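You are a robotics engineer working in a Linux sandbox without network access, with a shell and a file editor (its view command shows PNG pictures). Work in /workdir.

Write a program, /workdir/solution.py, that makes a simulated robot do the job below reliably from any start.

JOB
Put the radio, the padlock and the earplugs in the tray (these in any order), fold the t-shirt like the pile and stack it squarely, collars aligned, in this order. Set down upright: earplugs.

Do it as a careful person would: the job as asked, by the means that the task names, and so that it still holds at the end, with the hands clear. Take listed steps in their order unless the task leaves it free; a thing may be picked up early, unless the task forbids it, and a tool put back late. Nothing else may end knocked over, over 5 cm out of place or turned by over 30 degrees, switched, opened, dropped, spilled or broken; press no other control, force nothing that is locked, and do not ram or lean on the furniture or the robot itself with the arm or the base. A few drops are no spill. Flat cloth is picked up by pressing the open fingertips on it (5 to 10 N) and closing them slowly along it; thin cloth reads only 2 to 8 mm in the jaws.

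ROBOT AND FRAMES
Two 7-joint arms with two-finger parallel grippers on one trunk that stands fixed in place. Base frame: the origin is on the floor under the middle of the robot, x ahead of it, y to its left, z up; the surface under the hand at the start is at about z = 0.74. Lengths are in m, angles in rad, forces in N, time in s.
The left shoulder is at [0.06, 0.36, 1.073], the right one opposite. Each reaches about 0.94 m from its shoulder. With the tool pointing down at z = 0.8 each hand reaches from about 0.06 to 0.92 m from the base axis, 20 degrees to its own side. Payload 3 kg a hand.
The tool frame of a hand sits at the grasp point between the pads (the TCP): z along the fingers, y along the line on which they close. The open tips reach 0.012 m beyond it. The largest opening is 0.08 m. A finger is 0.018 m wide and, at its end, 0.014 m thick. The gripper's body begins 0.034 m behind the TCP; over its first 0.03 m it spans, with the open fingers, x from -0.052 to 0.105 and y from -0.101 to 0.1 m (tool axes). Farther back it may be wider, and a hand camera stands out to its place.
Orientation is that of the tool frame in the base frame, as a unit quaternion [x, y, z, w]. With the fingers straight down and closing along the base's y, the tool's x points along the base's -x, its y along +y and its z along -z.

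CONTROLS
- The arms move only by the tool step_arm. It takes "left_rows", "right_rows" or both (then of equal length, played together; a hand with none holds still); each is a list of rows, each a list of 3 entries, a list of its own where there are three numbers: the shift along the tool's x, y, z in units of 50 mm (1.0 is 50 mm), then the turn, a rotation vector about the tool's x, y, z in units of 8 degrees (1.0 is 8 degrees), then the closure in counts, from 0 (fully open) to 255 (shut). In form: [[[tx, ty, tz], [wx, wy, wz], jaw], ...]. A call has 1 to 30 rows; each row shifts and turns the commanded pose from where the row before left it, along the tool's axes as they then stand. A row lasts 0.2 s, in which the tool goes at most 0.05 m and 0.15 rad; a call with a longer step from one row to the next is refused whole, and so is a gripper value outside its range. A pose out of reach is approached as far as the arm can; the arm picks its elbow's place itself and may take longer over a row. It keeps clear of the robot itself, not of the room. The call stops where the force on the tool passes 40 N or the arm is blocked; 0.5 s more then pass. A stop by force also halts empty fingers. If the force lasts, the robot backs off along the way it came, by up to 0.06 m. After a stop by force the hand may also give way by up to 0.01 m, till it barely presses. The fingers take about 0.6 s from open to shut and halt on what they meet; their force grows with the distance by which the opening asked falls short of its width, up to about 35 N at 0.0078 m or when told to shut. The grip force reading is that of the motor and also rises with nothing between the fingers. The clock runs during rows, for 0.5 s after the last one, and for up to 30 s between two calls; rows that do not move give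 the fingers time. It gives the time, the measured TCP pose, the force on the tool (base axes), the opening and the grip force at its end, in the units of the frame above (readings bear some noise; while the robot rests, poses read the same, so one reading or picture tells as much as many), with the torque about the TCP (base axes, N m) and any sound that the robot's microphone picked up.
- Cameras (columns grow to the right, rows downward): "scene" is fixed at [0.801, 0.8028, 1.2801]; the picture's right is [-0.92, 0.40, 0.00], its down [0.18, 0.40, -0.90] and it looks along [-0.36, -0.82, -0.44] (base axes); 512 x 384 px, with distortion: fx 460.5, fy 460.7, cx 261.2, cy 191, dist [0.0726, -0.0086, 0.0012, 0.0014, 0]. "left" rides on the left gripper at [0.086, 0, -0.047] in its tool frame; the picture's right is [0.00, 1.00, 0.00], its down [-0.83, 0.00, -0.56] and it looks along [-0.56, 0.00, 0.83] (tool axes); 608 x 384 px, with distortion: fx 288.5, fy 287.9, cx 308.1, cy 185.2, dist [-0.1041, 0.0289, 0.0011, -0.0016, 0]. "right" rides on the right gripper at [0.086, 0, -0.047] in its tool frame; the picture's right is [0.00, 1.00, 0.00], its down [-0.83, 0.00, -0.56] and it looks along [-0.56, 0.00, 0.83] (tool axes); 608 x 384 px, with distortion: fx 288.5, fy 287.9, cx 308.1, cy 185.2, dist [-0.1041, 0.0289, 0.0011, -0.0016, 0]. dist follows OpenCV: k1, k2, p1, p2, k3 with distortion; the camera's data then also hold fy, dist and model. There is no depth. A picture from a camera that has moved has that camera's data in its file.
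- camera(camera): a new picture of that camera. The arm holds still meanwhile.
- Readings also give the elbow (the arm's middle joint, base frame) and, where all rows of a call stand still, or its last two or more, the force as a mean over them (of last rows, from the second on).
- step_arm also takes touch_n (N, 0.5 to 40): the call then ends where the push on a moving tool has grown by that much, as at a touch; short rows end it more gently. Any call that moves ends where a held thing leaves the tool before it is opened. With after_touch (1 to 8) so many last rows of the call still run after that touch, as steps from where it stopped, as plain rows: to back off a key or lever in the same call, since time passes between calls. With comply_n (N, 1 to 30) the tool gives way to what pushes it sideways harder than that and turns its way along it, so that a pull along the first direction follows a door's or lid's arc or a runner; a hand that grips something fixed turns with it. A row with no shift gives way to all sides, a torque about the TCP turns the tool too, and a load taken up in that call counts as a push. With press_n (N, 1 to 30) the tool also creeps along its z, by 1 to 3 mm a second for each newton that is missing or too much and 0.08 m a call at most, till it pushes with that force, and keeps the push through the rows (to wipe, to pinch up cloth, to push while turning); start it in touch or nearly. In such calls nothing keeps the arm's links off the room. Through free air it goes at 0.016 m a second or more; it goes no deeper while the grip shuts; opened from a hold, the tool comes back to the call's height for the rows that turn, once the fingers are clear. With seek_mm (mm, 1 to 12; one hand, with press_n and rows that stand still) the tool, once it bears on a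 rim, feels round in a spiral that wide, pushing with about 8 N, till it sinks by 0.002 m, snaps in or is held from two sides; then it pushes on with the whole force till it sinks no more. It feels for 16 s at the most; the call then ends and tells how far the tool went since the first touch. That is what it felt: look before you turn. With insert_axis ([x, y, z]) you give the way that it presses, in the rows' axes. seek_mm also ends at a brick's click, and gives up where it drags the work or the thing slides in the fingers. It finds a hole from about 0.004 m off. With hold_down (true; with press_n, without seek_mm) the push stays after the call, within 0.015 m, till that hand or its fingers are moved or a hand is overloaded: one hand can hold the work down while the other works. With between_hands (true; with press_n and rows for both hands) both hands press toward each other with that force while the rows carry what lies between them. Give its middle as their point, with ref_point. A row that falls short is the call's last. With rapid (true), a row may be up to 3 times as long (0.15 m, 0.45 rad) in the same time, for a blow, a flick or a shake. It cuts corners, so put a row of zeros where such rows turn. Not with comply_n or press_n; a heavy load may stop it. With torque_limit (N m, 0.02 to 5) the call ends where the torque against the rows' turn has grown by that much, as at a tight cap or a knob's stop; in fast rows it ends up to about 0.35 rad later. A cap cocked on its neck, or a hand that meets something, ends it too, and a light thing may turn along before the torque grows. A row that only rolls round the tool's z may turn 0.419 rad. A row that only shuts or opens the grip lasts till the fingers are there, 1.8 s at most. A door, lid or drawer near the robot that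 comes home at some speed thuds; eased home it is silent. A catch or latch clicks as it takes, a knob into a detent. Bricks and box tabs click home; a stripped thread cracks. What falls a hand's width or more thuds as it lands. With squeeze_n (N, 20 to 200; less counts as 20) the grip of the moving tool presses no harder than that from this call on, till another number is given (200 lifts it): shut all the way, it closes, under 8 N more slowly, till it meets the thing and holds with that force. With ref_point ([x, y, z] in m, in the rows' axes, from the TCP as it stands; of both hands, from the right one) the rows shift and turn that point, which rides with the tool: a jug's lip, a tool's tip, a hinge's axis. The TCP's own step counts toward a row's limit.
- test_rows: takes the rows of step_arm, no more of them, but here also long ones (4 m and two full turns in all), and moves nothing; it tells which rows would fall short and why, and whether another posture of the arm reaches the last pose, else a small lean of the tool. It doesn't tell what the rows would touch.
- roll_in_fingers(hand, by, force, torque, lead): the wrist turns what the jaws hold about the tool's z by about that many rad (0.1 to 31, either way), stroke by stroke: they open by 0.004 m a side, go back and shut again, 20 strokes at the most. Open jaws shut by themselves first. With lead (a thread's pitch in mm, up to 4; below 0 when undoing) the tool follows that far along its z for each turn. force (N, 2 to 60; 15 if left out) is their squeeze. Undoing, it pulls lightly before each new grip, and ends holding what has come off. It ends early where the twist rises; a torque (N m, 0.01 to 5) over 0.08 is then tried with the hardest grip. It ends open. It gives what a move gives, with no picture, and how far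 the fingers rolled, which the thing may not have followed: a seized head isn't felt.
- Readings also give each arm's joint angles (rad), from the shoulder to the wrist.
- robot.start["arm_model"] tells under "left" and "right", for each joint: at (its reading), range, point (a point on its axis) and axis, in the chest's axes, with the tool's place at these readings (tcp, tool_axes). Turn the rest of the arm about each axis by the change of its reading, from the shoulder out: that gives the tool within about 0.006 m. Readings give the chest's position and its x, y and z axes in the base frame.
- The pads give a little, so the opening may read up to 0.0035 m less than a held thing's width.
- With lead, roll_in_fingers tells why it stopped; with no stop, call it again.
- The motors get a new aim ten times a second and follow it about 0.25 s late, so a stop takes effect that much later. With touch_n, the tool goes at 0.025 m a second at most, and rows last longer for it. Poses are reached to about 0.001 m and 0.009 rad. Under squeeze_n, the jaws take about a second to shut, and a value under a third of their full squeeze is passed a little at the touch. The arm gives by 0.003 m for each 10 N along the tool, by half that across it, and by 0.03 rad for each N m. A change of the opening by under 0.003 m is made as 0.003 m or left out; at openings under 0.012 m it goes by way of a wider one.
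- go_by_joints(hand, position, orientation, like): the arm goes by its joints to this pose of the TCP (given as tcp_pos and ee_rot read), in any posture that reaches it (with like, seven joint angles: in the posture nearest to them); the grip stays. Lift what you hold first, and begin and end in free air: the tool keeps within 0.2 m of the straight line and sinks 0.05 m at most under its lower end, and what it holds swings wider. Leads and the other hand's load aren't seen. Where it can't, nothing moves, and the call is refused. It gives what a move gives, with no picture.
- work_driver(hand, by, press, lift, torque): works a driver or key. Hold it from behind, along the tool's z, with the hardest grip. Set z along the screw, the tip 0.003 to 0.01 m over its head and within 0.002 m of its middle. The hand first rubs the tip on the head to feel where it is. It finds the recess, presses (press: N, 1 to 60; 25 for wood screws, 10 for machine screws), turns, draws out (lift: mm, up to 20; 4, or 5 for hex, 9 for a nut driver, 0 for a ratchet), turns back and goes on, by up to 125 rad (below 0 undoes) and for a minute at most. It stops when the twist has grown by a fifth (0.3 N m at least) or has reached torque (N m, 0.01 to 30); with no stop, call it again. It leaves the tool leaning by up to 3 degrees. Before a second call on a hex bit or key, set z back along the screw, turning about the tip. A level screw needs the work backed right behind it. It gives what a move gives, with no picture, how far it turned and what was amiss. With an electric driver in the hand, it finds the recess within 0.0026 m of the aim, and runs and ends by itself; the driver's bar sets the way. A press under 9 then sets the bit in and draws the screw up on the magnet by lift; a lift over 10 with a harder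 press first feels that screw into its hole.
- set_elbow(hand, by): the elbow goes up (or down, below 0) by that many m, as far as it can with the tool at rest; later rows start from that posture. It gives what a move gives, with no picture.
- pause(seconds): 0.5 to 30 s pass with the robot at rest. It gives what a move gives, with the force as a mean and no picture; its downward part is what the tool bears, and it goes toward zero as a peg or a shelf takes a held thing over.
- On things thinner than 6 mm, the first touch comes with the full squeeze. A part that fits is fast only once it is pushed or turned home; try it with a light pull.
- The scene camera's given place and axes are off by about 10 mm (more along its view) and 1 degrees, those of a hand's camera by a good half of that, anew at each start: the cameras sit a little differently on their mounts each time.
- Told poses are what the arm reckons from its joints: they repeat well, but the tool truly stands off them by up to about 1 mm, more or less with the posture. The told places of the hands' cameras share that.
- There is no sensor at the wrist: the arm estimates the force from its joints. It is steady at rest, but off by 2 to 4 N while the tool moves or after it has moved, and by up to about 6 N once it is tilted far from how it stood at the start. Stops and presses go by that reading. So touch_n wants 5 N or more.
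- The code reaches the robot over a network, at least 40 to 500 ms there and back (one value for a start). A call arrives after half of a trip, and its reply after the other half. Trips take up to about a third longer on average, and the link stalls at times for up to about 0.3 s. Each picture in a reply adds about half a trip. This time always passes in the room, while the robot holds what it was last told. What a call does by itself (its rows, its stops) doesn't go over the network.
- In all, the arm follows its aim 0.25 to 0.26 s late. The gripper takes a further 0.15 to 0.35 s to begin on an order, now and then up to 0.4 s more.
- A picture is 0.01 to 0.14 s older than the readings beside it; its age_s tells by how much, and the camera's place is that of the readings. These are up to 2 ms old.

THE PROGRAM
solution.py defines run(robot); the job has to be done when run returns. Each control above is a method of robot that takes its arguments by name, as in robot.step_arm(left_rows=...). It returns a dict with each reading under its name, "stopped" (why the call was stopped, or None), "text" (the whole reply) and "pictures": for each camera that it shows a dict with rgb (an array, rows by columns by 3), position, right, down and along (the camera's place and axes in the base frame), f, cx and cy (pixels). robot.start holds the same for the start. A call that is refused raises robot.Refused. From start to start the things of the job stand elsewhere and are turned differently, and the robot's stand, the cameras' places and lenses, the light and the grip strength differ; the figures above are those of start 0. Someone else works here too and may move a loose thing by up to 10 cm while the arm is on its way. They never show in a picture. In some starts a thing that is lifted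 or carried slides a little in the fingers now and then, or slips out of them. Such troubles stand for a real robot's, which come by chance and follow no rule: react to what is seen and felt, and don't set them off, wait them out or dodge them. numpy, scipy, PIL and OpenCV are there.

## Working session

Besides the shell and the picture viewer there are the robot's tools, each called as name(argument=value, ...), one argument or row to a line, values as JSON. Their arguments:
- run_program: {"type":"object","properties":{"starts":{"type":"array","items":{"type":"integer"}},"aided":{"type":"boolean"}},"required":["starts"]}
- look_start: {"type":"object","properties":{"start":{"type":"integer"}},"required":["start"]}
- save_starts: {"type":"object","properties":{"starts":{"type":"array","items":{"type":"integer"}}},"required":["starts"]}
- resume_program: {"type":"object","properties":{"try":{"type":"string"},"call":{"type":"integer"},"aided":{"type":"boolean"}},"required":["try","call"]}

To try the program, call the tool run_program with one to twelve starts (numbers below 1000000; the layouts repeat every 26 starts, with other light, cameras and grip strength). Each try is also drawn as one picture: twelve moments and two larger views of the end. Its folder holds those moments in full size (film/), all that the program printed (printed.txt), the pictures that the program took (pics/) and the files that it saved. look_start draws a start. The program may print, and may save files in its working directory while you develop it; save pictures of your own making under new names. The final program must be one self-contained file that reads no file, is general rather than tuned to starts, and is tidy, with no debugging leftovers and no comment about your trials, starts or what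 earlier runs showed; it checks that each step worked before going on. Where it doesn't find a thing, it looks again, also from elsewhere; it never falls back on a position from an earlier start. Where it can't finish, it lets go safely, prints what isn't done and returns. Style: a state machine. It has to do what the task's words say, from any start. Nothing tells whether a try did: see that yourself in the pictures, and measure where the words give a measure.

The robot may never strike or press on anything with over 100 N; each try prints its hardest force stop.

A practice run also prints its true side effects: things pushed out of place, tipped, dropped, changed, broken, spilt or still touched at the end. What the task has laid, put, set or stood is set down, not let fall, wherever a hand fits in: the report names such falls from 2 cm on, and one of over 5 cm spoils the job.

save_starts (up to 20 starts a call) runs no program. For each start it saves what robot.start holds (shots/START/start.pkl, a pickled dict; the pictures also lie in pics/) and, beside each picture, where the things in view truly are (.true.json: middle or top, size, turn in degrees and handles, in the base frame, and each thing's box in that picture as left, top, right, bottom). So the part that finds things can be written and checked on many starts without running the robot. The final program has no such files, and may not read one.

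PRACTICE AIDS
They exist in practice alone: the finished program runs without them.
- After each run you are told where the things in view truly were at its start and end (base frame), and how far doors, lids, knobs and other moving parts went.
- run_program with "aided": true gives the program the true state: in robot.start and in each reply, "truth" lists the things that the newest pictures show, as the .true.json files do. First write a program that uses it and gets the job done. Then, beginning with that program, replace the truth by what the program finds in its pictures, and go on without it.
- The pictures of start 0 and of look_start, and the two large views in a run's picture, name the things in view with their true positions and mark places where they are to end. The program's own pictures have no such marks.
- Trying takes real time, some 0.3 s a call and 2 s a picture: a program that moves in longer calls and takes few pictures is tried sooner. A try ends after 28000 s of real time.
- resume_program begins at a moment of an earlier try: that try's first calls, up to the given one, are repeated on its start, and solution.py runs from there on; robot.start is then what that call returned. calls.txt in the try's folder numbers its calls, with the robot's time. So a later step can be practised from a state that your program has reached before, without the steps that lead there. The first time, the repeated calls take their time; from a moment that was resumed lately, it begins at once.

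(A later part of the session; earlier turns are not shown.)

View /workdir/tmp/a.png

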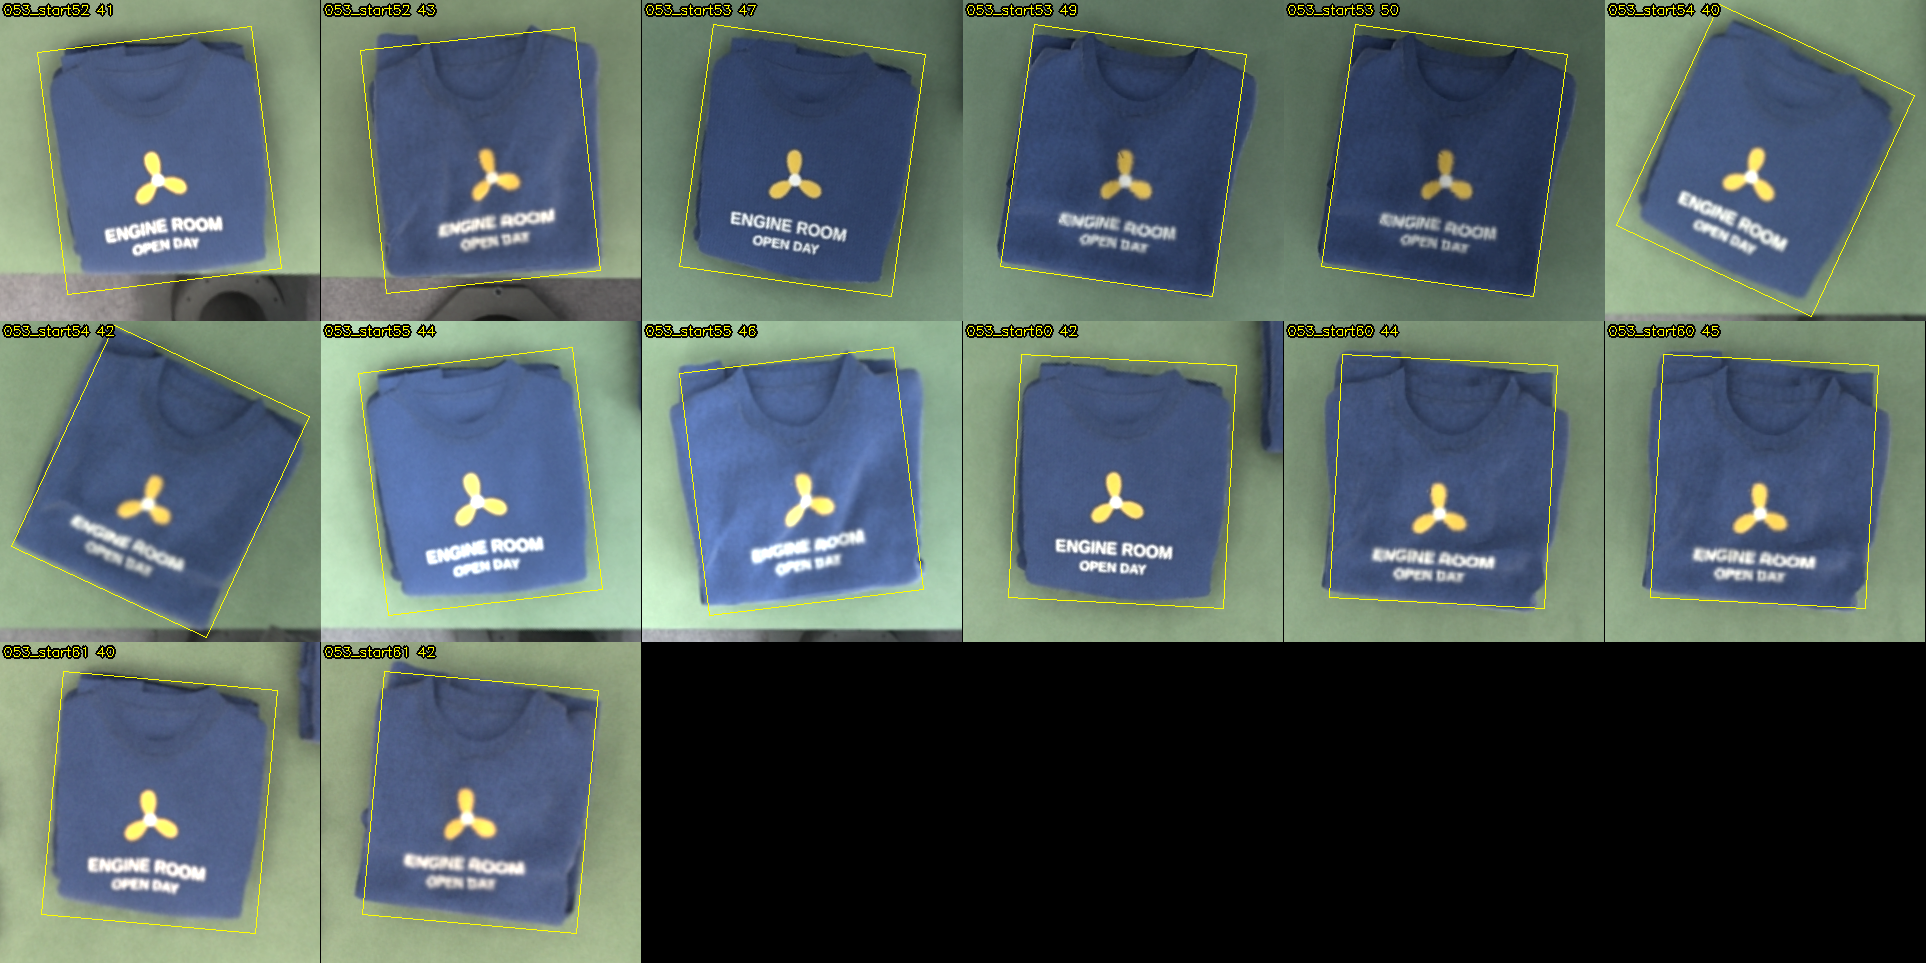

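```bash
cd /workdir && wc -l src/*.py && cat src/k_shirt.py
```

```text
   130 src/a_head.py
   235 src/b_view.py
   267 src/c_arm.py
   251 src/d_scene.py
   120 src/e_items.py
   132 src/f_shirt.py
   145 src/g_cloth.py
   303 src/j_job.py
   476 src/k_shirt.py
     4 src/z_run.py
  2063 total

    # ------------------------------------------------------------ the t-shirt: opening it out

    def lane(self, half):
        """The middle and the half width of the free strip between tray and pile that is nearest to straight ahead."""
        low, high = self.table.across(self.tray.corners).max(), self.table.across(self.pile.corners).min()
        half = min(half, (high - low) / 2)
        return float(np.clip(0.0, low + half, high - half)), half

    def spot(self, deep, across):
        """A place on the table, counted from its edge or, where that is very near, from the hands' nearest work."""
        return self.table.place(deep + max(0.0, 0.36 - self.table.edge), across)

    def pair(self, across, *stations):
        """Paths for both hands, facing each other, through stations of depth, half distance and height."""
        return {h: [pose(self.spot(deep, across + SIDE[h] * half), height, self.table.yaw - SIDE[h] * QUARTER)
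                    for deep, half, height in stations] for h in HANDS}

    def see(self, views, height=0.004):
        return Shirt(views, self.table, self.spot(0.25, self.lane(1.0)[0]), [self.tray, self.pile], height)

    def overview(self):
        """The t-shirt as both hands see it from high up; after each miss they look from elsewhere."""
        body, middle = self.body, self.lane(0.3)[0] + (0.0, 0.12, -0.12)[self.troubles["t-shirt"] % 3]
        low = [h for h in HANDS if body.pose(h)[2] < TABLE_Z + 0.12]
        if low:
            body.travel({h: [raised(body.pose(h), 0.13)] for h in low})
        deep = max(0.13, self.table.deep(self.sheet.centre if self.sheet else self.spot(0.26, 0)) - 0.13)
        goals = {h: pose(self.table.place(deep, middle + SIDE[h] * 0.175), 0.45, self.table.yaw, -0.3) for h in HANDS}
        if self.heap is not None or not body.move({h: [p] for h, p in goals.items()}, speed=0.4, spin=1.6, opening=0.08):
            for hand in sorted(HANDS, key=lambda h: SIDE[h] * body.pose(h)[1]):
                self.go(hand, [goals[hand]])
        return self.see([body.look(h) for h in HANDS], 0.012 if self.sheet or self.halved else 0.005)

    def read_shirt(self):
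        """See how the t-shirt lies and choose the step that fits."""
        shirt = self.shirt = self.overview()
        self.troubles["t-shirt"] = 0
        self.packet = shirt.packet() if self.halved else None
        if self.packet:
            return "line_up"
        if self.home and np.linalg.norm(self.home.centre - self.pile.centre) > 0.04:
            return "return_pile"
        self.sheet = self.spread_sheet()
        if self.sheet and shirt.printed() is None:
            return self.next_fold()
        face_up, self.sheet, self.folds = self.sheet is not None, None, 0
        if self.heap or self.tow:
            return "tow_tip"
        if self.table.deep(shirt.outline).min() < 0.009 and self.table.deep(shirt.centre) < 0.26:
            self.goal = 0.07
            return "shift_shirt"
        self.halved, hem = False, shirt.body(self.table.inward, 0.12)
        if hem and abs(hem.half[1] - Shirt.HALF) < 0.022 and not face_up and self.shakes < 3:
            return "shake_out"
        return "take_pair" if self.laid_out else "take_tip"

    def tow_tip(self):
        """Take the tip at the heap's near left and tow it round to the right, so that another tip trails behind.

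        A tip beyond the right hand's reach is towed the first part of the way by the left hand.
        """
        table, inward, left, yaw = self.table, self.table.inward, self.table.left, self.table.yaw
        self.park("left")
        if self.tow:
            (tip, middle), into, shift = self.tow, inward, np.zeros(2)
        else:
            tip, into = self.shirt.tip(lambda xy: xy @ unit(left - inward))
            middle = table.place(min(table.deep(self.shirt.centre), max(0.24, 0.62 - table.edge)),
                                 max(table.across(self.shirt.centre), -0.03 if table.edge < 0.42 else 0.01))
            shift = middle - self.shirt.centre
        view = self.overlook(tip, 0.3, ["right"])
        if view:
            tip, into = self.see([view], 0.006).tip(lambda xy: -np.linalg.norm(xy - tip))
        grip, turning = tip + 0.02 * into, middle - 0.2 * inward + 0.03 * left
        hand = "right" if self.body.arms["right"].lean(pose(grip, 0.017)) < 0.2 else "left"
        self.make_way(hand, grip, turning)
        turned = self.cloth.yaw(hand, [grip], left_of(into), angle_of(into))
        self.cloth.pinch({hand: (pose(grip, 0.017, turned), 0 * into)}, 0.03)
        path = [pose(grip, 0.06, turned), pose(grip + shift, 0.06, turned)]
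        if hand == "left":
            path += [pose(turning, 0.06, yaw), pose(turning, 0.022, yaw)]
        else:
            path += [pose(turning, 0.07, yaw), pose(middle - 0.18 * inward - 0.14 * left, 0.07, yaw + 0.8),
                     pose(middle - 0.1 * inward - 0.27 * left, 0.08, yaw + QUARTER)]
        self.heap = None
        try:
            self.cloth.carry({hand: path}, spin=1.0)
        finally:
            self.tow = self.body.pose(hand)[:2], middle
        if hand == "left":
            self.cloth.release([hand])
            return "tow_tip"
        self.tow, self.tail = None, ("left", middle + 0.02 * inward, 0.22, unit(inward + 0.7 * left))
        return "take_second"

    def take_tip(self):
        """Take a near tip with the right hand: on the right, or on the left to turn the print to the table."""
        table, arm = self.table, self.body.arms["right"]
        way = (1 if self.shirt.printed() else -1) * table.left - table.inward
        tip, into = self.shirt.tip(lambda xy: 0.15 * xy @ way - arm.lean(pose(xy, 0.017)) - (table.deep(xy) < 0.009))
        self.park("left", far=True)
        self.cloth.pinch({"right": self.cloth.tip_grip("right", tip, into, 0.018, table.yaw + 0.8)}, 0.03)
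        return "hoist"

    def hoist(self):
        """Let the t-shirt hang from one hand, then trail it toward that hand's side, which lays its lowest tip bare."""
        hand = "right" if self.cloth.holds("right") else "left"
        side, (middle, room) = SIDE[hand], self.lane(0.29)
        self.body.grip({OTHER[hand]: 0.08})
        self.park(OTHER[hand], far=True)
        here, yaw = self.body.pose(hand), self.table.yaw - side * QUARTER
        self.cloth.carry({hand: [raised(here, max(0.35, here[2] - TABLE_Z)),
                                 pose(self.spot(0.19, middle - side * 0.13), 0.58, yaw)]}, spin=1.0)
        self.cloth.carry({hand: [pose(self.spot(0.18, middle + side * 0.03), 0.42, yaw),
                                 pose(self.spot(0.16, middle + side * (room - 0.04)), 0.2, yaw)]})
        self.tail = OTHER[hand], self.spot(0.17, middle + side * (room - 0.46)), 0.3, -side * self.table.left
        return "take_second"

    def take_second(self):
        """Take the trailing tip with the free hand."""
        hand, above, height, trail = self.tail
        yaw = self.table.yaw - SIDE[hand] * QUARTER
        self.body.travel({hand: [pose(above, height, yaw, -0.15)]}, speed=0.4, spin=1.5, opening=0.08)
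        tip, into = self.see([self.body.look(hand)], 0.006).tip(lambda xy: xy @ trail)
        self.cloth.pinch({hand: self.cloth.tip_grip(hand, tip, into, 0.011, yaw)}, 0.028)
        return "open_out"

    def take_pair(self):
        """Where opening out has not laid the hem bare, take the tip that hung lowest and the one farthest from it."""
        table = self.table
        lowest = self.shirt.tip(lambda xy: -0.5 * table.deep(xy) - (table.deep(xy) < 0.009))
        tips = sorted((lowest, self.shirt.tip(lambda xy: np.linalg.norm(xy - lowest[0]))), key=lambda t: -table.across(t[0]))
        self.laid_out = False
        self.cloth.pinch({h: self.cloth.tip_grip(h, *tip, 0.015, table.yaw - SIDE[h] * QUARTER)
                          for h, tip in zip(HANDS, tips)}, 0.03)
        return "open_out"

    def open_out(self):
        """Let the t-shirt hang between the hands and draw it onto the table, which leaves its hem near and smooth."""
        middle, room = self.lane(0.29)
        half = min(0.23, room - 0.03)
        start = max(-0.04, 0.305 - self.table.edge)
        low = 0.27 if start < -0.025 else 0.365
        start -= self.table.deep(self.spot(0, 0))
        end = self.farthest(middle, start + 0.42, half, 0.05, 0.35)
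        self.cloth.carry(self.pair(middle, (0.12, 0.17, 0.25), (start + 0.02, 0.23, 0.4)), speed=0.3, spin=1.0)
        self.cloth.carry(self.pair(middle, (start, 0.23, low), (start + 0.09, 0.23, low - 0.09),
                                   (start + 0.24, half, low / 2 - 0.025), (end, half, 0.05)), speed=0.25)
        self.cloth.release(HANDS)
        self.laid_out, self.shakes = True, 0
        return "read_shirt"

    def shake_out(self):
        """Lift the t-shirt by the corners of its hem and lay it toward the robot, which leaves it flat."""
        box, middle = self.shirt.body(self.table.inward, 0.12), self.lane(0.25)[0]
        self.laid_out, self.shakes = False, self.shakes + 1
        self.cloth.pinch({h: (pose(box.point(0.03 - box.half[0], SIDE[h] * (box.half[1] - 0.022)), 0.017,
                                   box.angle - SIDE[h] * QUARTER), -box.along) for h in HANDS}, 0.028)
        far = self.farthest(middle, 0.505, 0.155, 0.48, 1.0)
        end = min(0.03, far - 0.46)
        self.cloth.carry(self.pair(middle, (0.12, 0.135, 0.15), (0.2, 0.155, 0.5)), speed=0.3)
        self.cloth.carry(self.pair(middle, (far, 0.155, 0.485)), spin=1.0)
        self.cloth.carry(self.pair(middle, *[(far, 0.155, 0.478)] * 3, (far - 0.15, 0.155, 0.32), (end + 0.05, 0.155, 0.05),
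                                   (end, 0.155, 0.022)), spin=1.0)
        self.cloth.release(HANDS)
        return "read_shirt"

    def farthest(self, across, deep, half, height, lean):
        """The depth, up to the given one, that the pair of hands reaches without leaning by more than so much."""
        while deep > 0 and any(self.body.arms[h].lean(path[0]) > lean
                               for h, path in self.pair(across, (deep, half, height)).items()):
            deep -= 0.005
        return deep

    # ------------------------------------------------------------ the t-shirt: folding it

    def spread_sheet(self):
        """The box of the body from hem to collar, where the t-shirt lies spread at full length; else None."""
        shirt, box = self.shirt, self.sheet
        if box is None:
            box = shirt.body(self.table.inward, 0.19)
            if box is None or abs(box.half[1] - Shirt.HALF) > 0.012:
                return None
        elif self.folds >= 4 and self.overhang() > 0.01:
            box = shirt.midline(box)
        neck, hem = shirt.neck(box), box.point(-box.half[0], 0)
        if neck is None and self.sheet:
            end = shirt.reach(box.centre, box.along, np.linspace(-0.06, 0.06, 13)).max()
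            neck = box.point(end, 0) if abs(end - box.half[0]) < 0.04 else None
        if neck is None:
            return None
        along = unit(neck - hem)
        near = shirt.reach(neck, -along, np.linspace(-0.05, 0.05, 5))
        overhangs = self.table.deep(neck - near.max() * along) < 0.012
        if near.min() < (0.3 if overhangs else 0.43) or shirt.area < 0.16 * near.min():
            return None
        length = max(2 * box.half[0] if self.sheet else Shirt.LENGTH, near.max()) if overhangs else np.median(near)
        return Solid(neck - length / 2 * along, angle_of(along), (length / 2, Shirt.HALF), 0.0)

    def flap(self):
        """The next part of a side to fold in: that side's hand, where to take the part and where to lay it.

        The sleeves come first, then the hem's corners, which go a little farther in, then whatever still juts out.
        """
        shirt = self.shirt
        sheet = shirt.midline(self.sheet) if self.folds >= 4 else self.sheet
        hem = Solid(sheet.point(-sheet.half[0], 0), sheet.angle, (0, 0), 0.0)
        outline = hem.local(shirt.outline)
        for part, hand in itertools.product(("sleeve", "corner", "rest") if self.folds < 8 else (), HANDS):
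            side = SIDE[hand]
            if part == "sleeve":
                reaches = shirt.reach(hem.centre, side * left_of(hem.along), -side * np.linspace(0.31, 0.37, 5))
                ahead, reach, limit, fold = 0.34, np.median(reaches), 0.14, 0.1
            elif part == "corner":
                ahead, reach = outline[np.argmax(outline @ (-0.9, side))] * (1, side) + (0.016, 0)
                limit, fold = 0.114, 0.085
            else:
                ahead, reach = outline[np.argmax(outline @ (-0.03, side))] * (1, side)
                limit, fold = 0.12 + 0.03 * ahead, 0.092
            if reach > limit:
                width = reach - 0.023
                ahead += max(0.0, 0.014 - self.table.deep(hem.point(ahead, side * width)))
                return hand, hem.point(ahead, side * width), hem.point(ahead, side * min(2 * fold - width, width - 0.06))
        return None

    def next_fold(self):
        """The hem has to lie on the table for the sides to be folded, and to hang over its edge for the last fold."""
        flap = self.flap()
        if flap and (self.overhang() < 0.03 or self.table.deep(flap[1]) > 0.04):
            return "fold_side"
        self.goal = self.overhang() + 0.015 if flap else -self.setback()
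        self.folds = self.folds if flap else max(4, self.folds)
        return "shift_shirt" if self.goal else "fold_half"

    def fold_side(self):
        own, grip, landing = self.flap()
        out, arms = SIDE[own] * left_of(self.sheet.along), self.body.arms
        hand = min(HANDS, key=lambda h: max(arms[h].lean(pose(xy, 0.02)) for xy in (grip, landing)) + 0.3 * (h != own))
        if hand != own:
            self.park(own, far=True)
        yaw = self.cloth.yaw(hand, [grip, landing], out)
        self.folds += 1
        self.cloth.pinch({hand: (pose(grip, 0.017, yaw), out)}, 0.028)
        self.cloth.carry({hand: self.cloth.arc(grip, landing, yaw)}, speed=0.12)
        self.cloth.release([hand])
        return "read_shirt"

    def collar_grips(self):
        """For each hand a grip on its corner at the strip's collar end."""
        sheet, grips = self.sheet, {}
        for hand in HANDS:
            out = heading(sheet.angle + SIDE[hand] * 0.6)
            grip = self.shirt.corner(heading(sheet.angle + SIDE[hand] * 0.75)) - 0.028 * out
            grips[hand] = pose(grip, 0.017, angle_of(out) - SIDE[hand] * QUARTER, 0.2), out
        return grips

    def overhang(self):
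        """By how much the strip's hem reaches past the table's edge."""
        return -self.table.deep(self.sheet.point(-self.sheet.half[0], 0))

    def setback(self):
        """How far to draw the strip back for its hem to hang over the edge and both hands to reach its collar end."""
        grips = self.collar_grips()
        for back in np.arange(0, 0.3, 0.005):
            shift = -back * self.table.inward
            if self.overhang() + back > OVERHANG - 0.005 and all(
                    self.body.arms[h].lean(p + np.r_[0.015 * out + shift, 0, 0, 0, 0]) < 0.03 for h, (p, out) in grips.items()):
                break
        return back and back + 0.012

    def shift_shirt(self):
        """Slide the t-shirt inward or outward, pressing as near to its leading end as can be."""
        table, shirt, sheet = self.table, self.shirt, self.sheet
        axis, shift = sheet or Solid(shirt.centre, table.yaw, (0, 0), 0.0), self.goal * table.inward
        hand = "left" if table.across(axis.centre) > -0.06 else "right"
        inside = shirt.grid.depth(shirt.mask)
        press = max((axis.point(ahead, 0) for ahead in np.arange(-0.2, 0.1, 0.005)), key=lambda xy: (
            min(table.deep([xy, xy + shift]).min(), 0.07), min(shirt.grid.read(inside, xy), 0.05),
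            -max(self.body.arms[hand].lean(pose(p, 0.02)) for p in (xy, xy + shift)), xy @ shift))
        self.park(OTHER[hand])
        self.cloth.slide(hand, [pose(xy, 0, axis.angle) for xy in (press, press + shift)], (0.03 if sheet else 0.05, 0.016), 7)
        self.sheet = sheet and sheet.shifted(shift)
        return "read_shirt"

    def fold_half(self):
        """Fold the collar end over onto the hem, where the collar falls open over the edge; then slide the packet in.

        Lifting the collar end draws the strip in until no more of it hangs over the edge than is safe.
        """
        strip, grips, paths = self.shirt.midline(self.sheet), self.collar_grips(), {}
        crease = self.overhang() - OVERHANG
        self.cloth.pinch(grips, 0.03)
        for hand, (grip, _) in grips.items():
            ahead, aside = strip.local(grip[:2]) + (0, SIDE[hand] * 0.005)
            paths[hand] = [pose(strip.point(crease + share * ahead, aside), height, *grip[3:]) for share, height in TURNOVER]
        self.cloth.carry(paths, speed=0.15)
        self.cloth.release(HANDS)
        self.halved = True
        self.packet = Solid(strip.point(crease - 0.12, 0), strip.angle + math.pi, (0.12, 0.105), 0.03)
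        self.body.travel({h: [raised(self.body.pose(h), 0.17)] for h in HANDS})
        self.park("right")
        press = strip.point(crease - 0.085, 0)
        shift = (0.225 - self.table.deep(press)) * self.table.inward
        self.cloth.slide("left", [pose(xy, 0, strip.angle) for xy in (press, press + shift)])
        self.packet = self.packet.shifted(shift)
        return "line_up"

    # ------------------------------------------------------------ the t-shirt: stacking it

    @staticmethod
    def astride(box, ahead, height):
        """Poses for both hands, facing each other across the axis of the packet or the pile."""
        return {h: pose(box.point(ahead, SIDE[h] * 0.078), height, box.angle - SIDE[h] * QUARTER, 0.12) for h in HANDS}

    def strain(self, poses):
        return max(self.body.arms[h].lean(p) for h, p in poses.items())

    def station(self, pile, margin):
        """Where the packet has to lie for both hands to draw it onto a pile that stands so; None if they cannot."""
        table = self.table
        across = table.across(pile.corners).min() - 0.15 - margin
        station = Solid(table.place(table.deep(pile.corners).max() + 0.03, across), table.yaw, self.packet.half, 0.03)
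        roomy = across > table.across(self.tray.corners).max() + 0.17 + margin / 2
        reached = (self.strain(self.astride(station, margin - 0.1, 0.02)) < 0.03
                   and self.strain(self.astride(pile, 0.115 + margin, 0.278)) < 0.45)
        return station if roomy and reached else None

    def berth(self, view):
        """The nearest place at which both hands reach over the pile and to which it can be pushed; or None."""
        pile, table = self.pile, self.table
        if self.station(pile, self.margin - 0.02):
            return pile
        grid = Grid.around(pile.centre, 0.3, 0.003)
        top = view.top(grid)
        clutter = grid.xy[opened(top.seen & ~top.table, 3) & (pile.distance(grid.xy) > 0.03) & table.covers(grid)]
        ways = [heading(table.yaw + a) for a in np.radians(np.arange(180, 281, 5))]
        ways = [way for way in ways if self.cloth.can_shove(pile, way, clutter)]
        places = []
        for way in ways:
            along = (pile.shifted(length * way) for length in np.arange(0.03, 0.5, 0.01))
            places += itertools.islice((p for p in along if table.deep(p.centre) > 0.11 and self.station(p, self.margin)), 1)
        return min(places, key=lambda place: np.linalg.norm(place.centre - pile.centre), default=None)

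    def see_pile(self, height=PILE_HEIGHT):
        view = self.overlook(self.pile.centre, 0.38, ["left"]) or self.body.look("left")
        pile = find_pile([view], self.pile, height)
        if pile is None:
            raise Trouble("the pile does not show as it should")
        self.pile = pile
        return view

    def see_packet(self):
        view = self.overlook(self.packet.centre, 0.36, ["left"]) or self.body.look("left")
        self.shirt = Shirt([view], self.table, self.packet.centre, [self.tray, self.pile], 0.015)
        self.packet = self.shirt.packet()
        if self.packet is None:
            raise Trouble("the folded t-shirt has lost its shape")

    def line_up(self):
        """Choose the next move that brings the pile within reach of both hands and the packet beside it."""
        self.park("right")
        view = self.see_pile()
        self.home = self.home or self.pile
        berth = self.berth(view)
        if berth is None and self.table.deep(self.pile.centre) > 0.22:
            return "pull_pile"
        if berth is None:
            self.margin -= 0.012
            return "line_up" if self.margin > -0.02 else self.give_up()
        self.see_packet()
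        if self.visits["fold_half"] < 3 and (self.shirt.jut(self.packet)[0] > 0.04
                                             or np.abs(self.packet.half - self.pile.half - 0.003).max() > 0.015):
            print("line_up: the t-shirt is not folded like the pile")
            self.halved, self.sheet = False, None
            return "read_shirt"
        station = self.station(berth, self.margin) or self.station(berth, self.margin - 0.02)
        offset, twist = station.local(self.packet.centre), wrap(station.angle - self.packet.angle)
        if (abs(twist) > 0.2 or not -0.02 < offset[0] < 0.04 or not -0.03 < offset[1] < 0.025
                or self.strain(self.astride(self.packet, -0.105, 0.02)) > 0.05):
            self.goal = station
            return "slide_packet"
        self.goal = berth
        return "stack" if berth is self.pile else "push_pile"

    def slide_packet(self):
        """Twist the packet round, so that its collar points away, and slide it to its station."""
        packet, goal = self.packet, self.goal
        hand = min(HANDS, key=lambda h: np.linalg.norm(self.shoulders[h][:2] - goal.centre))
        outward = goal.centre - self.shoulders[hand][:2]
        offset = goal.local(goal.centre - max(0.0, np.linalg.norm(outward) - 0.765) * unit(outward))
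        twist = wrap(goal.angle - packet.angle)
        yaw = angle_of(outward) - SIDE[hand] * 0.8 - twist / 2
        pivot = packet.centre + max(0.0, 0.17 - self.table.deep(packet.centre)) * self.table.inward
        turning = [pose(pivot, 0, yaw), pose(pivot, 0, yaw + twist)] if abs(twist) > 0.8 else []
        self.make_way(hand, packet.centre, goal.centre)
        self.cloth.slide(hand, [pose(packet.point(*offset), 0, yaw), *turning,
                                pose(goal.point(*offset) + 0.04 * (goal.centre - packet.centre), 0, yaw + 1.03 * twist)])
        self.packet = goal
        return "line_up"

    def pull_pile(self):
        """Draw a pile whose far side is out of reach nearer by pressing on its top, along which the fingers slip."""
        outward = self.pile.centre - self.shoulders["left"][:2]
        way, yaw = -unit(outward), angle_of(outward)
        press = self.pile.centre + max(-0.02, np.linalg.norm(outward) - 0.79) * way
        self.cloth.slide("left", [pose(xy, 0, yaw) for xy in (press, press + 0.11 * way)], (0.06, 0.054), 8, 0.02)
        self.pile = self.pile.shifted(0.06 * way)
        return "line_up"

    def push_pile(self):
        self.stopover = self.stopover or self.pile
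        self.pile = self.cloth.shove(self.pile, self.goal.centre - self.pile.centre)
        return "line_up"

    def stack(self):
        """Lift the packet by its fold till it hangs, and lay it on the pile from the far edge toward the near one."""
        packet, pile, grips, self.under = self.packet, self.pile, {}, self.pile
        for hand, grip in self.astride(packet, 0.0, 0.017).items():
            fold = self.shirt.reach(grip[:2], -packet.along, (-0.006, 0, 0.006)).mean()
            grips[hand] = grip - np.r_[(fold - 0.034) * packet.along, 0, 0, 0, 0], -packet.along
        self.body.travel({h: [raised(p, 0.25) + np.r_[SIDE[h] * 0.04 * self.table.left, 0, 0, 0, 0]]
                          for h, (p, _) in grips.items()}, speed=0.35, spin=1.6)
        self.cloth.pinch(grips, 0.047, press=8)

        def over(box, *stations):
            return {h: [self.astride(box, packet.local(grips[h][0][:2])[0] + ahead, height)[h]
                        + np.r_[SIDE[h] * 0.003 * left_of(box.along), 0, 0, 0, 0]
                        for ahead, height in stations] for h in HANDS}

        self.cloth.carry(over(packet, *LIFTING), speed=0.15)
        self.cloth.carry(over(pile, LAYING[0]), speed=0.12)
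        self.cloth.carry(over(pile, *LAYING[1:]), speed=0.1)
        self.cloth.release(HANDS, 0.04)
        self.body.travel({h: [raised(self.body.pose(h), 0.2)] for h in HANDS}, speed=0.15)
        return "check_stack"

    def check_stack(self):
        """See whether the t-shirt covers the pile squarely, with its collar the same way and nothing sticking out."""
        self.park("right")
        view = self.see_pile(STACK_HEIGHT)
        self.ending = True
        self.shirt = Shirt([view], None, self.pile.centre, [], 0.05)
        jut = self.shirt.jut(self.pile)[0]
        if jut > 0.011 and self.visits["tuck_in"] < 3:
            return "tuck_in"
        overlap = np.abs(self.under.local(self.pile.corners)).max(0) - self.under.half
        self.stacked = jut < 0.015 and overlap.max() < 0.033 and abs(wrap(self.pile.angle - self.under.angle)) < 0.2
        return "return_pile"

    def tuck_in(self):
        """Scoop what sticks out at a side of the stack back between the t-shirt's layers with the shut fingers."""
        body, stack = self.body, self.pile
        jut, ahead, aside = self.shirt.jut(stack)
        yaw = self.cloth.yaw("left", [stack.point(ahead, aside)], stack.along)
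        path = [pose(stack.point(ahead, aside + np.sign(aside) * (out - jut)), height, yaw) for out, height in (
            (jut + 0.025, 0.17), (jut + 0.025, 0.04), (0.022, 0.056), (0.0, 0.057), (0.025, 0.06), (0.025, 0.17))]
        body.travel({"left": path[:1]}, speed=0.35, spin=1.6, opening=0.003)
        body.travel({"left": path[1:]}, speed=0.1)
        body.grip({"left": 0.08})
        return "check_stack"

    def return_pile(self):
        """Push the pile, with or without the t-shirt on it, back along the way it came to where it stood."""
        if self.stopover and np.linalg.norm(self.stopover.centre - self.pile.centre) < 0.03:
            self.stopover = None
        shift = (self.stopover or self.home).centre - self.pile.centre
        if np.linalg.norm(shift) < 0.018:
            return "finish" if self.ending else "read_shirt"
        self.park("right")
        self.go("left", [raised(self.cloth.pusher(self.pile, unit(shift)), 0.17)])
        before, run_up = self.pile, RUN_UP if self.pile.height == PILE_HEIGHT else 0.016
        self.pile = self.cloth.shove(before, shift, run_up + 0.01 * self.troubles["pile"])
        self.troubles["pile"] += np.linalg.norm(self.pile.centre - before.centre) < 0.005
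        self.see_pile(before.height)
        return "return_pile"
```

```bash
cd /workdir && cat src/g_cloth.py src/f_shirt.py
```

```text
class ClothMoves:
    """The ways in which the hands take, carry and push cloth."""

    def __init__(self, body):
        self.body, self.taken = body, {}

    def yaw(self, hand, places, closing, near=None):
        """A yaw at which the fingers close along a direction and the camera stays off the table at these places."""
        arm, near = self.body.arms[hand], self.body.pose(hand)[3] if near is None else near

        def cost(yaw):
            dip = max(arm.leaned(pose(xy, 0.016, yaw))[4] for xy in places)
            return abs(yaw - near) + 100 * max(0.0, dip - 0.15)

        return min(arm.yaws(np.mean(places, 0), angle_of(closing) + QUARTER, math.pi), key=cost)

    def tip_grip(self, hand, tip, into, inset, near):
        """A grip on a tip; where the hand has to lean to get there, it closes square to its lean."""
        place, arm = tip + inset * into, self.body.arms[hand]
        closing = left_of(into if arm.lean(pose(place, 0.017)) < 0.05 else place - arm.shoulder[:2])
        return pose(place, 0.017, self.yaw(hand, [place], closing, near)), np.zeros(2)

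    def pinch(self, grips, opening, press=7, floor=0.0):
        """Take cloth with each of the hands; one that comes up empty tries again with a wider reach."""
        self.taken.update({h: p for h, (p, _) in grips.items()})
        for attempt in range(3):
            self.gather({h: (p - np.r_[0.004 * attempt * out, 0, 0, 0, 0], out) for h, (p, out) in grips.items()},
                        opening + 0.009 * attempt, press + attempt, floor, 0.04 if attempt else 0.13)
            grips = {h: grip for h, grip in grips.items() if not self.holds(h)}
            if not grips:
                return
            self.body.move({h: [raised(self.body.pose(h), floor + 0.04)] for h in grips}, speed=0.1)
        raise Trouble("the fingers took no cloth")

    def gather(self, grips, opening, press, floor, approach):
        """Press the open fingers on cloth and close them.

        Each hand's grip is the pose where its fingers are to meet and the way to the finger that is to do the
        moving; where that is zero, both move alike.
        """
        body = self.body
        starts = {h: p + np.r_[out * opening / 2, 0, 0, 0, 0] for h, (p, out) in grips.items()}
        if max(body.arms[h].lean(p) for h, p in starts.items()) > 0.5:
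            raise Trouble("the cloth lies out of reach")
        body.travel({h: [raised(p, floor + approach), raised(p, floor + min(approach, 0.06))] for h, p in starts.items()},
                    speed=0.35, spin=1.6, opening=opening)
        body.move({h: [raised(p, floor + 0.022)] for h, p in starts.items()}, speed=0.15)
        rows = {}
        for hand, (_, out) in grips.items():
            shift = body.axes(hand).T @ np.r_[-out * opening / 8, 0] / 0.05 + (0.004, 0, 0)
            closing = [[shift.tolist(), [0, 0, 0], body.counts(opening * share)] for share in (0.75, 0.5, 0.25, 0.0)]
            rows[hand + "_rows"] = ([[[0, 0, 0], [0, 0, 0], body.jaws[hand]]] * 4 + closing
                                    + [[[-0.004, 0, 0], [0, 0, 0], 255]] * 3)
            body.jaws[hand] = 255
        body.reply = body.robot.step_arm(**rows, press_n=press)

    def holds(self, hand):
        return self.body.jaws[hand] == 255 and self.body.gap(hand) > 0.0012

    def carry(self, paths, **options):
        arrived = self.body.move(paths, **options)
        if not arrived and all(self.holds(h) and np.linalg.norm(self.body.pose(h)[:3] - p[-1][:3]) < 0.05
                               for h, p in paths.items()):
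            self.body.move({h: p[-1:] for h, p in paths.items()}, speed=0.1)
            arrived = all(np.linalg.norm(self.body.pose(h)[:3] - p[-1][:3]) < 0.02 for h, p in paths.items())
        if not all(map(self.holds, paths)):
            raise Trouble("the cloth left the fingers")
        if not arrived:
            raise Trouble(f"the cloth did not arrive ({self.body.reply['stopped'] or 'out of reach'})")

    def release(self, hands, opening=0.03):
        body = self.body
        body.play({h: [body.pose(h) + (0, 0, rise, 0, 0, 0) for rise in (0.001, 0.003, 0.004)] for h in hands},
                  {h: [body.counts(opening)] * 3 for h in hands})

    def put_back(self):
        """Bring what the hands still hold back to where they took it, and let go there."""
        here = {h: self.body.pose(h) for h in HANDS if self.holds(h)}
        if here:
            self.body.move({h: [raised(self.taken[h], min(0.15, p[2] - TABLE_Z)), raised(self.taken[h], 0.025)]
                            for h, p in here.items()}, speed=0.15)
            self.release(here)

    def slide(self, hand, path, heights=(0.028, 0.022), press=5, speed=0.125):
        """Press the open fingers on cloth at the path's first pose and push it over the table along the rest.

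        The fingers feel for the cloth between the two heights.
        """
        body, (high, low) = self.body, heights
        body.travel({hand: [raised(path[0], high + 0.11), raised(path[0], high + 0.04)]}, speed=0.35, spin=1.6, opening=0.08)
        body.move({hand: [raised(path[0], high)]}, speed=0.15)
        body.move({hand: [raised(path[0], low)]}, touch_n=7)
        here = body.pose(hand)
        steps = [here] * 3 + body.sample({hand: [raised(p, here[2] - TABLE_Z) for p in path[1:]]}, 0.2 * speed, 0.14)[hand]
        body.play({hand: steps}, {hand: [0] * len(steps)}, press_n=press)
        body.travel({hand: [raised(body.pose(hand), high + 0.11)]})

    @staticmethod
    def contact(pile, way):
        """Where open fingers meet the pile either side of the line through its middle, and the angle they face."""
        def entry(offset):
            line = pile.centre + offset * left_of(way) - np.arange(0, 0.25, 0.001)[:, None] * way
            return line[np.argmax(pile.distance(line) > 0)]

        left, right = min(((entry(d), entry(-d)) for d in np.arange(0.02, 0.042, 0.002)),
                          key=lambda ends: abs(np.linalg.norm(ends[0] - ends[1]) - 0.08))
        return (left + right) / 2, angle_of(left - right) - QUARTER

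    def pusher(self, pile, way, run_up=RUN_UP):
        """The left hand's pose, a little behind the pile, from which it pushes that one way."""
        (touch, facing), arm = self.contact(pile, way), self.body.arms["left"]
        place = touch - 0.01 * heading(facing) - run_up * way
        yaw = min(arm.yaws(place, facing), key=abs, default=None)
        if yaw is None:
            return pose(place, 0.017, min(arm.yaws(place, facing, math.pi), key=abs), -0.2 * (pile.height > PILE_HEIGHT))
        poses = [pose(place, 0.0175, yaw, pitch) for pitch in (0.0, -0.08, -0.16)]
        return next((p for p in poses if arm.lean(p) == 0), poses[-1])

    def can_shove(self, pile, way, clutter):
        """Whether the left hand reaches behind the pile, with its fingers clear of these points."""
        start = self.pusher(pile, way)
        fingers = Solid(start[:2], start[3], (0.009, 0.054), 0.0)
        return self.body.arms["left"].lean(start) < 0.03 and fingers.distance(clutter).min(initial=1.0) > 0.012

    def shove(self, pile, shift, run_up=RUN_UP):
        """Come down behind the pile, push it over the table and draw back; give the pile as it should stand now."""
        body, way = self.body, unit(shift)
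        start, ahead = self.pusher(pile, way, run_up), np.r_[way, 0, 0, 0, 0]
        body.travel({"left": [raised(start, 0.17), raised(start, 0.1)]}, speed=0.35, spin=1.6, opening=0.08)
        body.move({"left": [raised(start, 0.055)]}, speed=0.12)
        if body.move({"left": [start]}, touch_n=11):
            body.move({"left": [start + (run_up + shift @ way) * ahead]}, speed=0.07)
        here = body.pose("left")
        body.travel({"left": [here - 0.005 * ahead, raised(here - 0.02 * ahead, 0.06), raised(here - 0.02 * ahead, 0.17)]})
        return pile.shifted(max(0.0, (here - start) @ ahead - run_up) * way)

    @staticmethod
    def arc(start, end, yaw, pitch=0.0, land=0.024, lift=0.8, count=7):
        """The way of an edge that is turned over from start to end."""
        radius = np.linalg.norm(end - start) / 2
        return [pose(start + (end - start) * (1 - math.cos(t)) / 2,
                     0.016 + lift * radius * math.sin(t) + (land - 0.016) * t / math.pi, yaw, pitch)
                for t in np.linspace(0, math.pi, count)[1:]]


# ---------------------------------------------------------------- the t-shirt

OVERHANG, RUN_UP = 0.04, 0.03
LIFTING = ((0.01, 0.068), (0.035, 0.12), (0.07, 0.17), (0.1, 0.278))
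LAYING = ((0.2, 0.278), (0.192, 0.25), (0.15, 0.22), (0.1, 0.19), (0.045, 0.15), (0.0, 0.1), (-0.02, 0.072))
TURNOVER = ((0.68, 0.2), (0.2, 0.215), (-0.28, 0.2), (-0.62, 0.15), (-0.83, 0.1), (-0.98, 0.055), (-1.06, 0.033))


class Shirt:
    """The t-shirt as it shows from above: its outline, its tips and its straight edges."""

    LENGTH, HALF = 0.48, 0.176

    def __init__(self, views, table, centre, solids, height=0.004):
        self.grid = grid = Grid.around(centre, 0.5, 0.002)
        for view, solid in itertools.product(views, solids):
            view.hide([at(c, h) for c in rectangle(solid.centre, solid.angle, solid.half + 0.008)
                       for h in (0.0, solid.height)])
        self.tops = [view.top(grid, height, table is None or table.covers(grid)) for view in views]
        self.seen = np.any([top.seen for top in self.tops], 0)
        bare = np.any([top.seen & ~self.fabric(top) for top in self.tops], 0)
        parts = blobs(opened(closed(self.seen & ~bare, 1), 1), 0.008 / grid.step ** 2)
        if not parts:
            raise Trouble("the t-shirt is not in view")
        self.mask = filled(parts[0])
        self.outline = grid.outline(self.mask)
        self.centre, self.area = grid.xy[self.mask].mean(0), grid.area(self.mask)

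    @staticmethod
    def fabric(top):
        blue = top.seen & (top.blueness - top.redness > 0.13) & (top.blueness > 0.19)
        emblem = top.seen & (top.redness > 0.12) & (top.blueness < 0.0) & grown(opened(blue, 2), 0.02 / top.grid.step)
        return blue | grown(opened(emblem, 1), 1)

    def tips(self, radius=0.022):
        """The corners of the outline, each with the direction from it into the cloth and how blunt it is."""
        kernel = disk(radius / self.grid.step).astype(np.float32)
        cover = cv2.filter2D((self.mask | ~self.seen).astype(np.float32), -1, kernel / kernel.sum())
        cover = self.grid.read(cover, self.outline)
        corners = (cover == ndimage.minimum_filter1d(cover, int(0.06 / self.grid.step), mode="wrap")) & (cover < 0.46)
        inner = self.grid.xy[self.mask]
        return [(tip, unit(inner[np.linalg.norm(inner - tip, axis=1) < radius].mean(0) - tip), blunt)
                for tip, blunt in zip(self.outline[corners], cover[corners])]

    def tip(self, merit):
        """The corner of most merit, of which the sharper ones get a little more, and the way into the cloth."""
        tips = self.tips()
        if not tips:
            raise Trouble("the t-shirt shows no tip")
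        return max(tips, key=lambda t: merit(t[0]) - 0.25 * t[2])[:2]

    def reach(self, origin, way, offsets):
        """How far the cloth reaches from origin along way, on parallel lines so far to the left."""
        steps = np.arange(-0.3, 0.6, 0.001)
        points = origin + np.asarray(offsets)[:, None, None] * left_of(way) + steps[:, None] * way
        return np.where(self.grid.read(self.mask, points) > 0.5, steps, -0.3).max(1)

    def edge(self, origin, way, first, last):
        """A stretch of the edge that faces way: its distance, its turn and how far it strays from straight."""
        offsets = np.linspace(first, last, 24)
        reach = self.reach(origin, way, offsets)
        slope = np.median((reach[12:] - reach[:12]) / (offsets[12:] - offsets[:12]))
        rest = reach - slope * (offsets - offsets.mean())
        return np.median(rest), -math.atan(slope), np.percentile(np.abs(rest - np.median(rest)), 90)

    def body(self, inward, length):
        """The box from the edge nearest the robot over so much of both sides; None unless all three are straight."""
        along = inward
        for _ in range(3):
            left, right = (self.outline[np.argmax(self.outline @ (side * left_of(along) - along))] for side in (1, -1))
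            along = -left_of(unit(left - right))
        origin, half = (left + right) / 2, np.linalg.norm(left - right) / 2
        for _ in range(3):
            across = left_of(along)
            near = self.edge(origin, -along, -0.8 * half, 0.8 * half)
            left, right = self.edge(origin, across, -length, -0.03), self.edge(origin, -across, 0.03, length)
            origin, half = origin - near[0] * along + (left[0] - right[0]) / 2 * across, (left[0] + right[0]) / 2
            turns = np.array([near[1], left[1], right[1]])
            along = heading(angle_of(along) + np.average(turns, weights=np.square([1.6 * half, length, length])))
        if half < 0.05 or max(near[2], left[2], right[2]) > 0.018 or np.ptp(turns) > 0.5 or along @ inward < 0.6:
            return None
        end = self.reach(origin, along, np.linspace(-0.07, 0.07, 15)).max()
        return Solid(origin + end / 2 * along, angle_of(along), (end / 2, half), 0.0)

    def printed(self):
        """The print, from a view that shows its words if there is one; None where it does not show."""
        marks = [mark for mark in (lettering(top, self.mask) for top in self.tops) if mark]
        return min(marks, key=lambda mark: mark.angle is None, default=None)

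    def neck(self, box):
        """The point midway between the collar's two tips at the far end of a box; None unless both show."""
        offsets = np.arange(-0.12, 0.1201, 0.002)
        reach = ndimage.uniform_filter1d(self.reach(box.centre, box.along, offsets), 3)
        peak = sum(np.minimum(reach - np.roll(reach, shift), 0.012) for shift in (-9, 9))
        pairs = [(min(peak[i], peak[j]) + (reach[i] + reach[j]) / 2 - np.median(reach[i + 12:j - 11]), i, j)
                 for i in range(9, 60) for j in range(i + 46, min(i + 60, len(offsets) - 9))
                 if abs(reach[i] - reach[j]) < 0.025]
        relief, i, j = max(pairs, default=(0, 0, 0))
        return box.point((reach[i] + reach[j]) / 2, (offsets[i] + offsets[j]) / 2) if relief > 0.014 else None

    def midline(self, box):
        """The box moved and turned so that its axis runs midway between the cloth's two sides."""
        stations = np.linspace(0.03 - box.half[0], box.half[0] - 0.06, 24)
        left, right = (self.reach(box.centre, side * left_of(box.along), -side * stations) for side in (1, -1))
        shown = left + right > 0.14
        if shown.sum() < 8:
            return box
        slope, offset = np.polyfit(stations[shown], (left - right)[shown] / 2, 1)
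        return Solid(box.point(0, offset), box.angle + math.atan(slope), box.half, box.height)

    def corner(self, way):
        """The point of the outline that lies farthest along way."""
        return self.outline[np.argmax(self.outline @ way)]

    def jut(self, box):
        """By how much the cloth sticks out beyond the run of its sides at the most, where along the box, and how far left."""
        stations, juts = np.linspace(-1, 1, 48) * box.half[0], []
        for side in (1, -1):
            reach = self.reach(box.centre, side * left_of(box.along), -side * stations)
            juts.append((reach.max() - np.median(reach[5:-5]), stations[np.argmax(reach)], side * reach.max()))
        return max(juts)

    def packet(self):
        """The box of the t-shirt folded in half, pointing toward its collar; None if it is not such a packet."""
        box, mark = box_around(self.grid, self.mask, 0.03), self.printed()
        if mark is None or mark.angle is None or not 0.08 < box.half[1] < box.half[0] < 0.15 or self.area < 3 * box.half.prod():
            return None
        box = box.fitted(self.grid, np.where(self.mask, 1, -1) * self.seen, free=True)
        quarters = round(wrap(mark.angle - box.angle) / QUARTER)
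        return Solid(box.centre, wrap(box.angle + quarters * QUARTER), np.roll(box.half, quarters), box.height)
```

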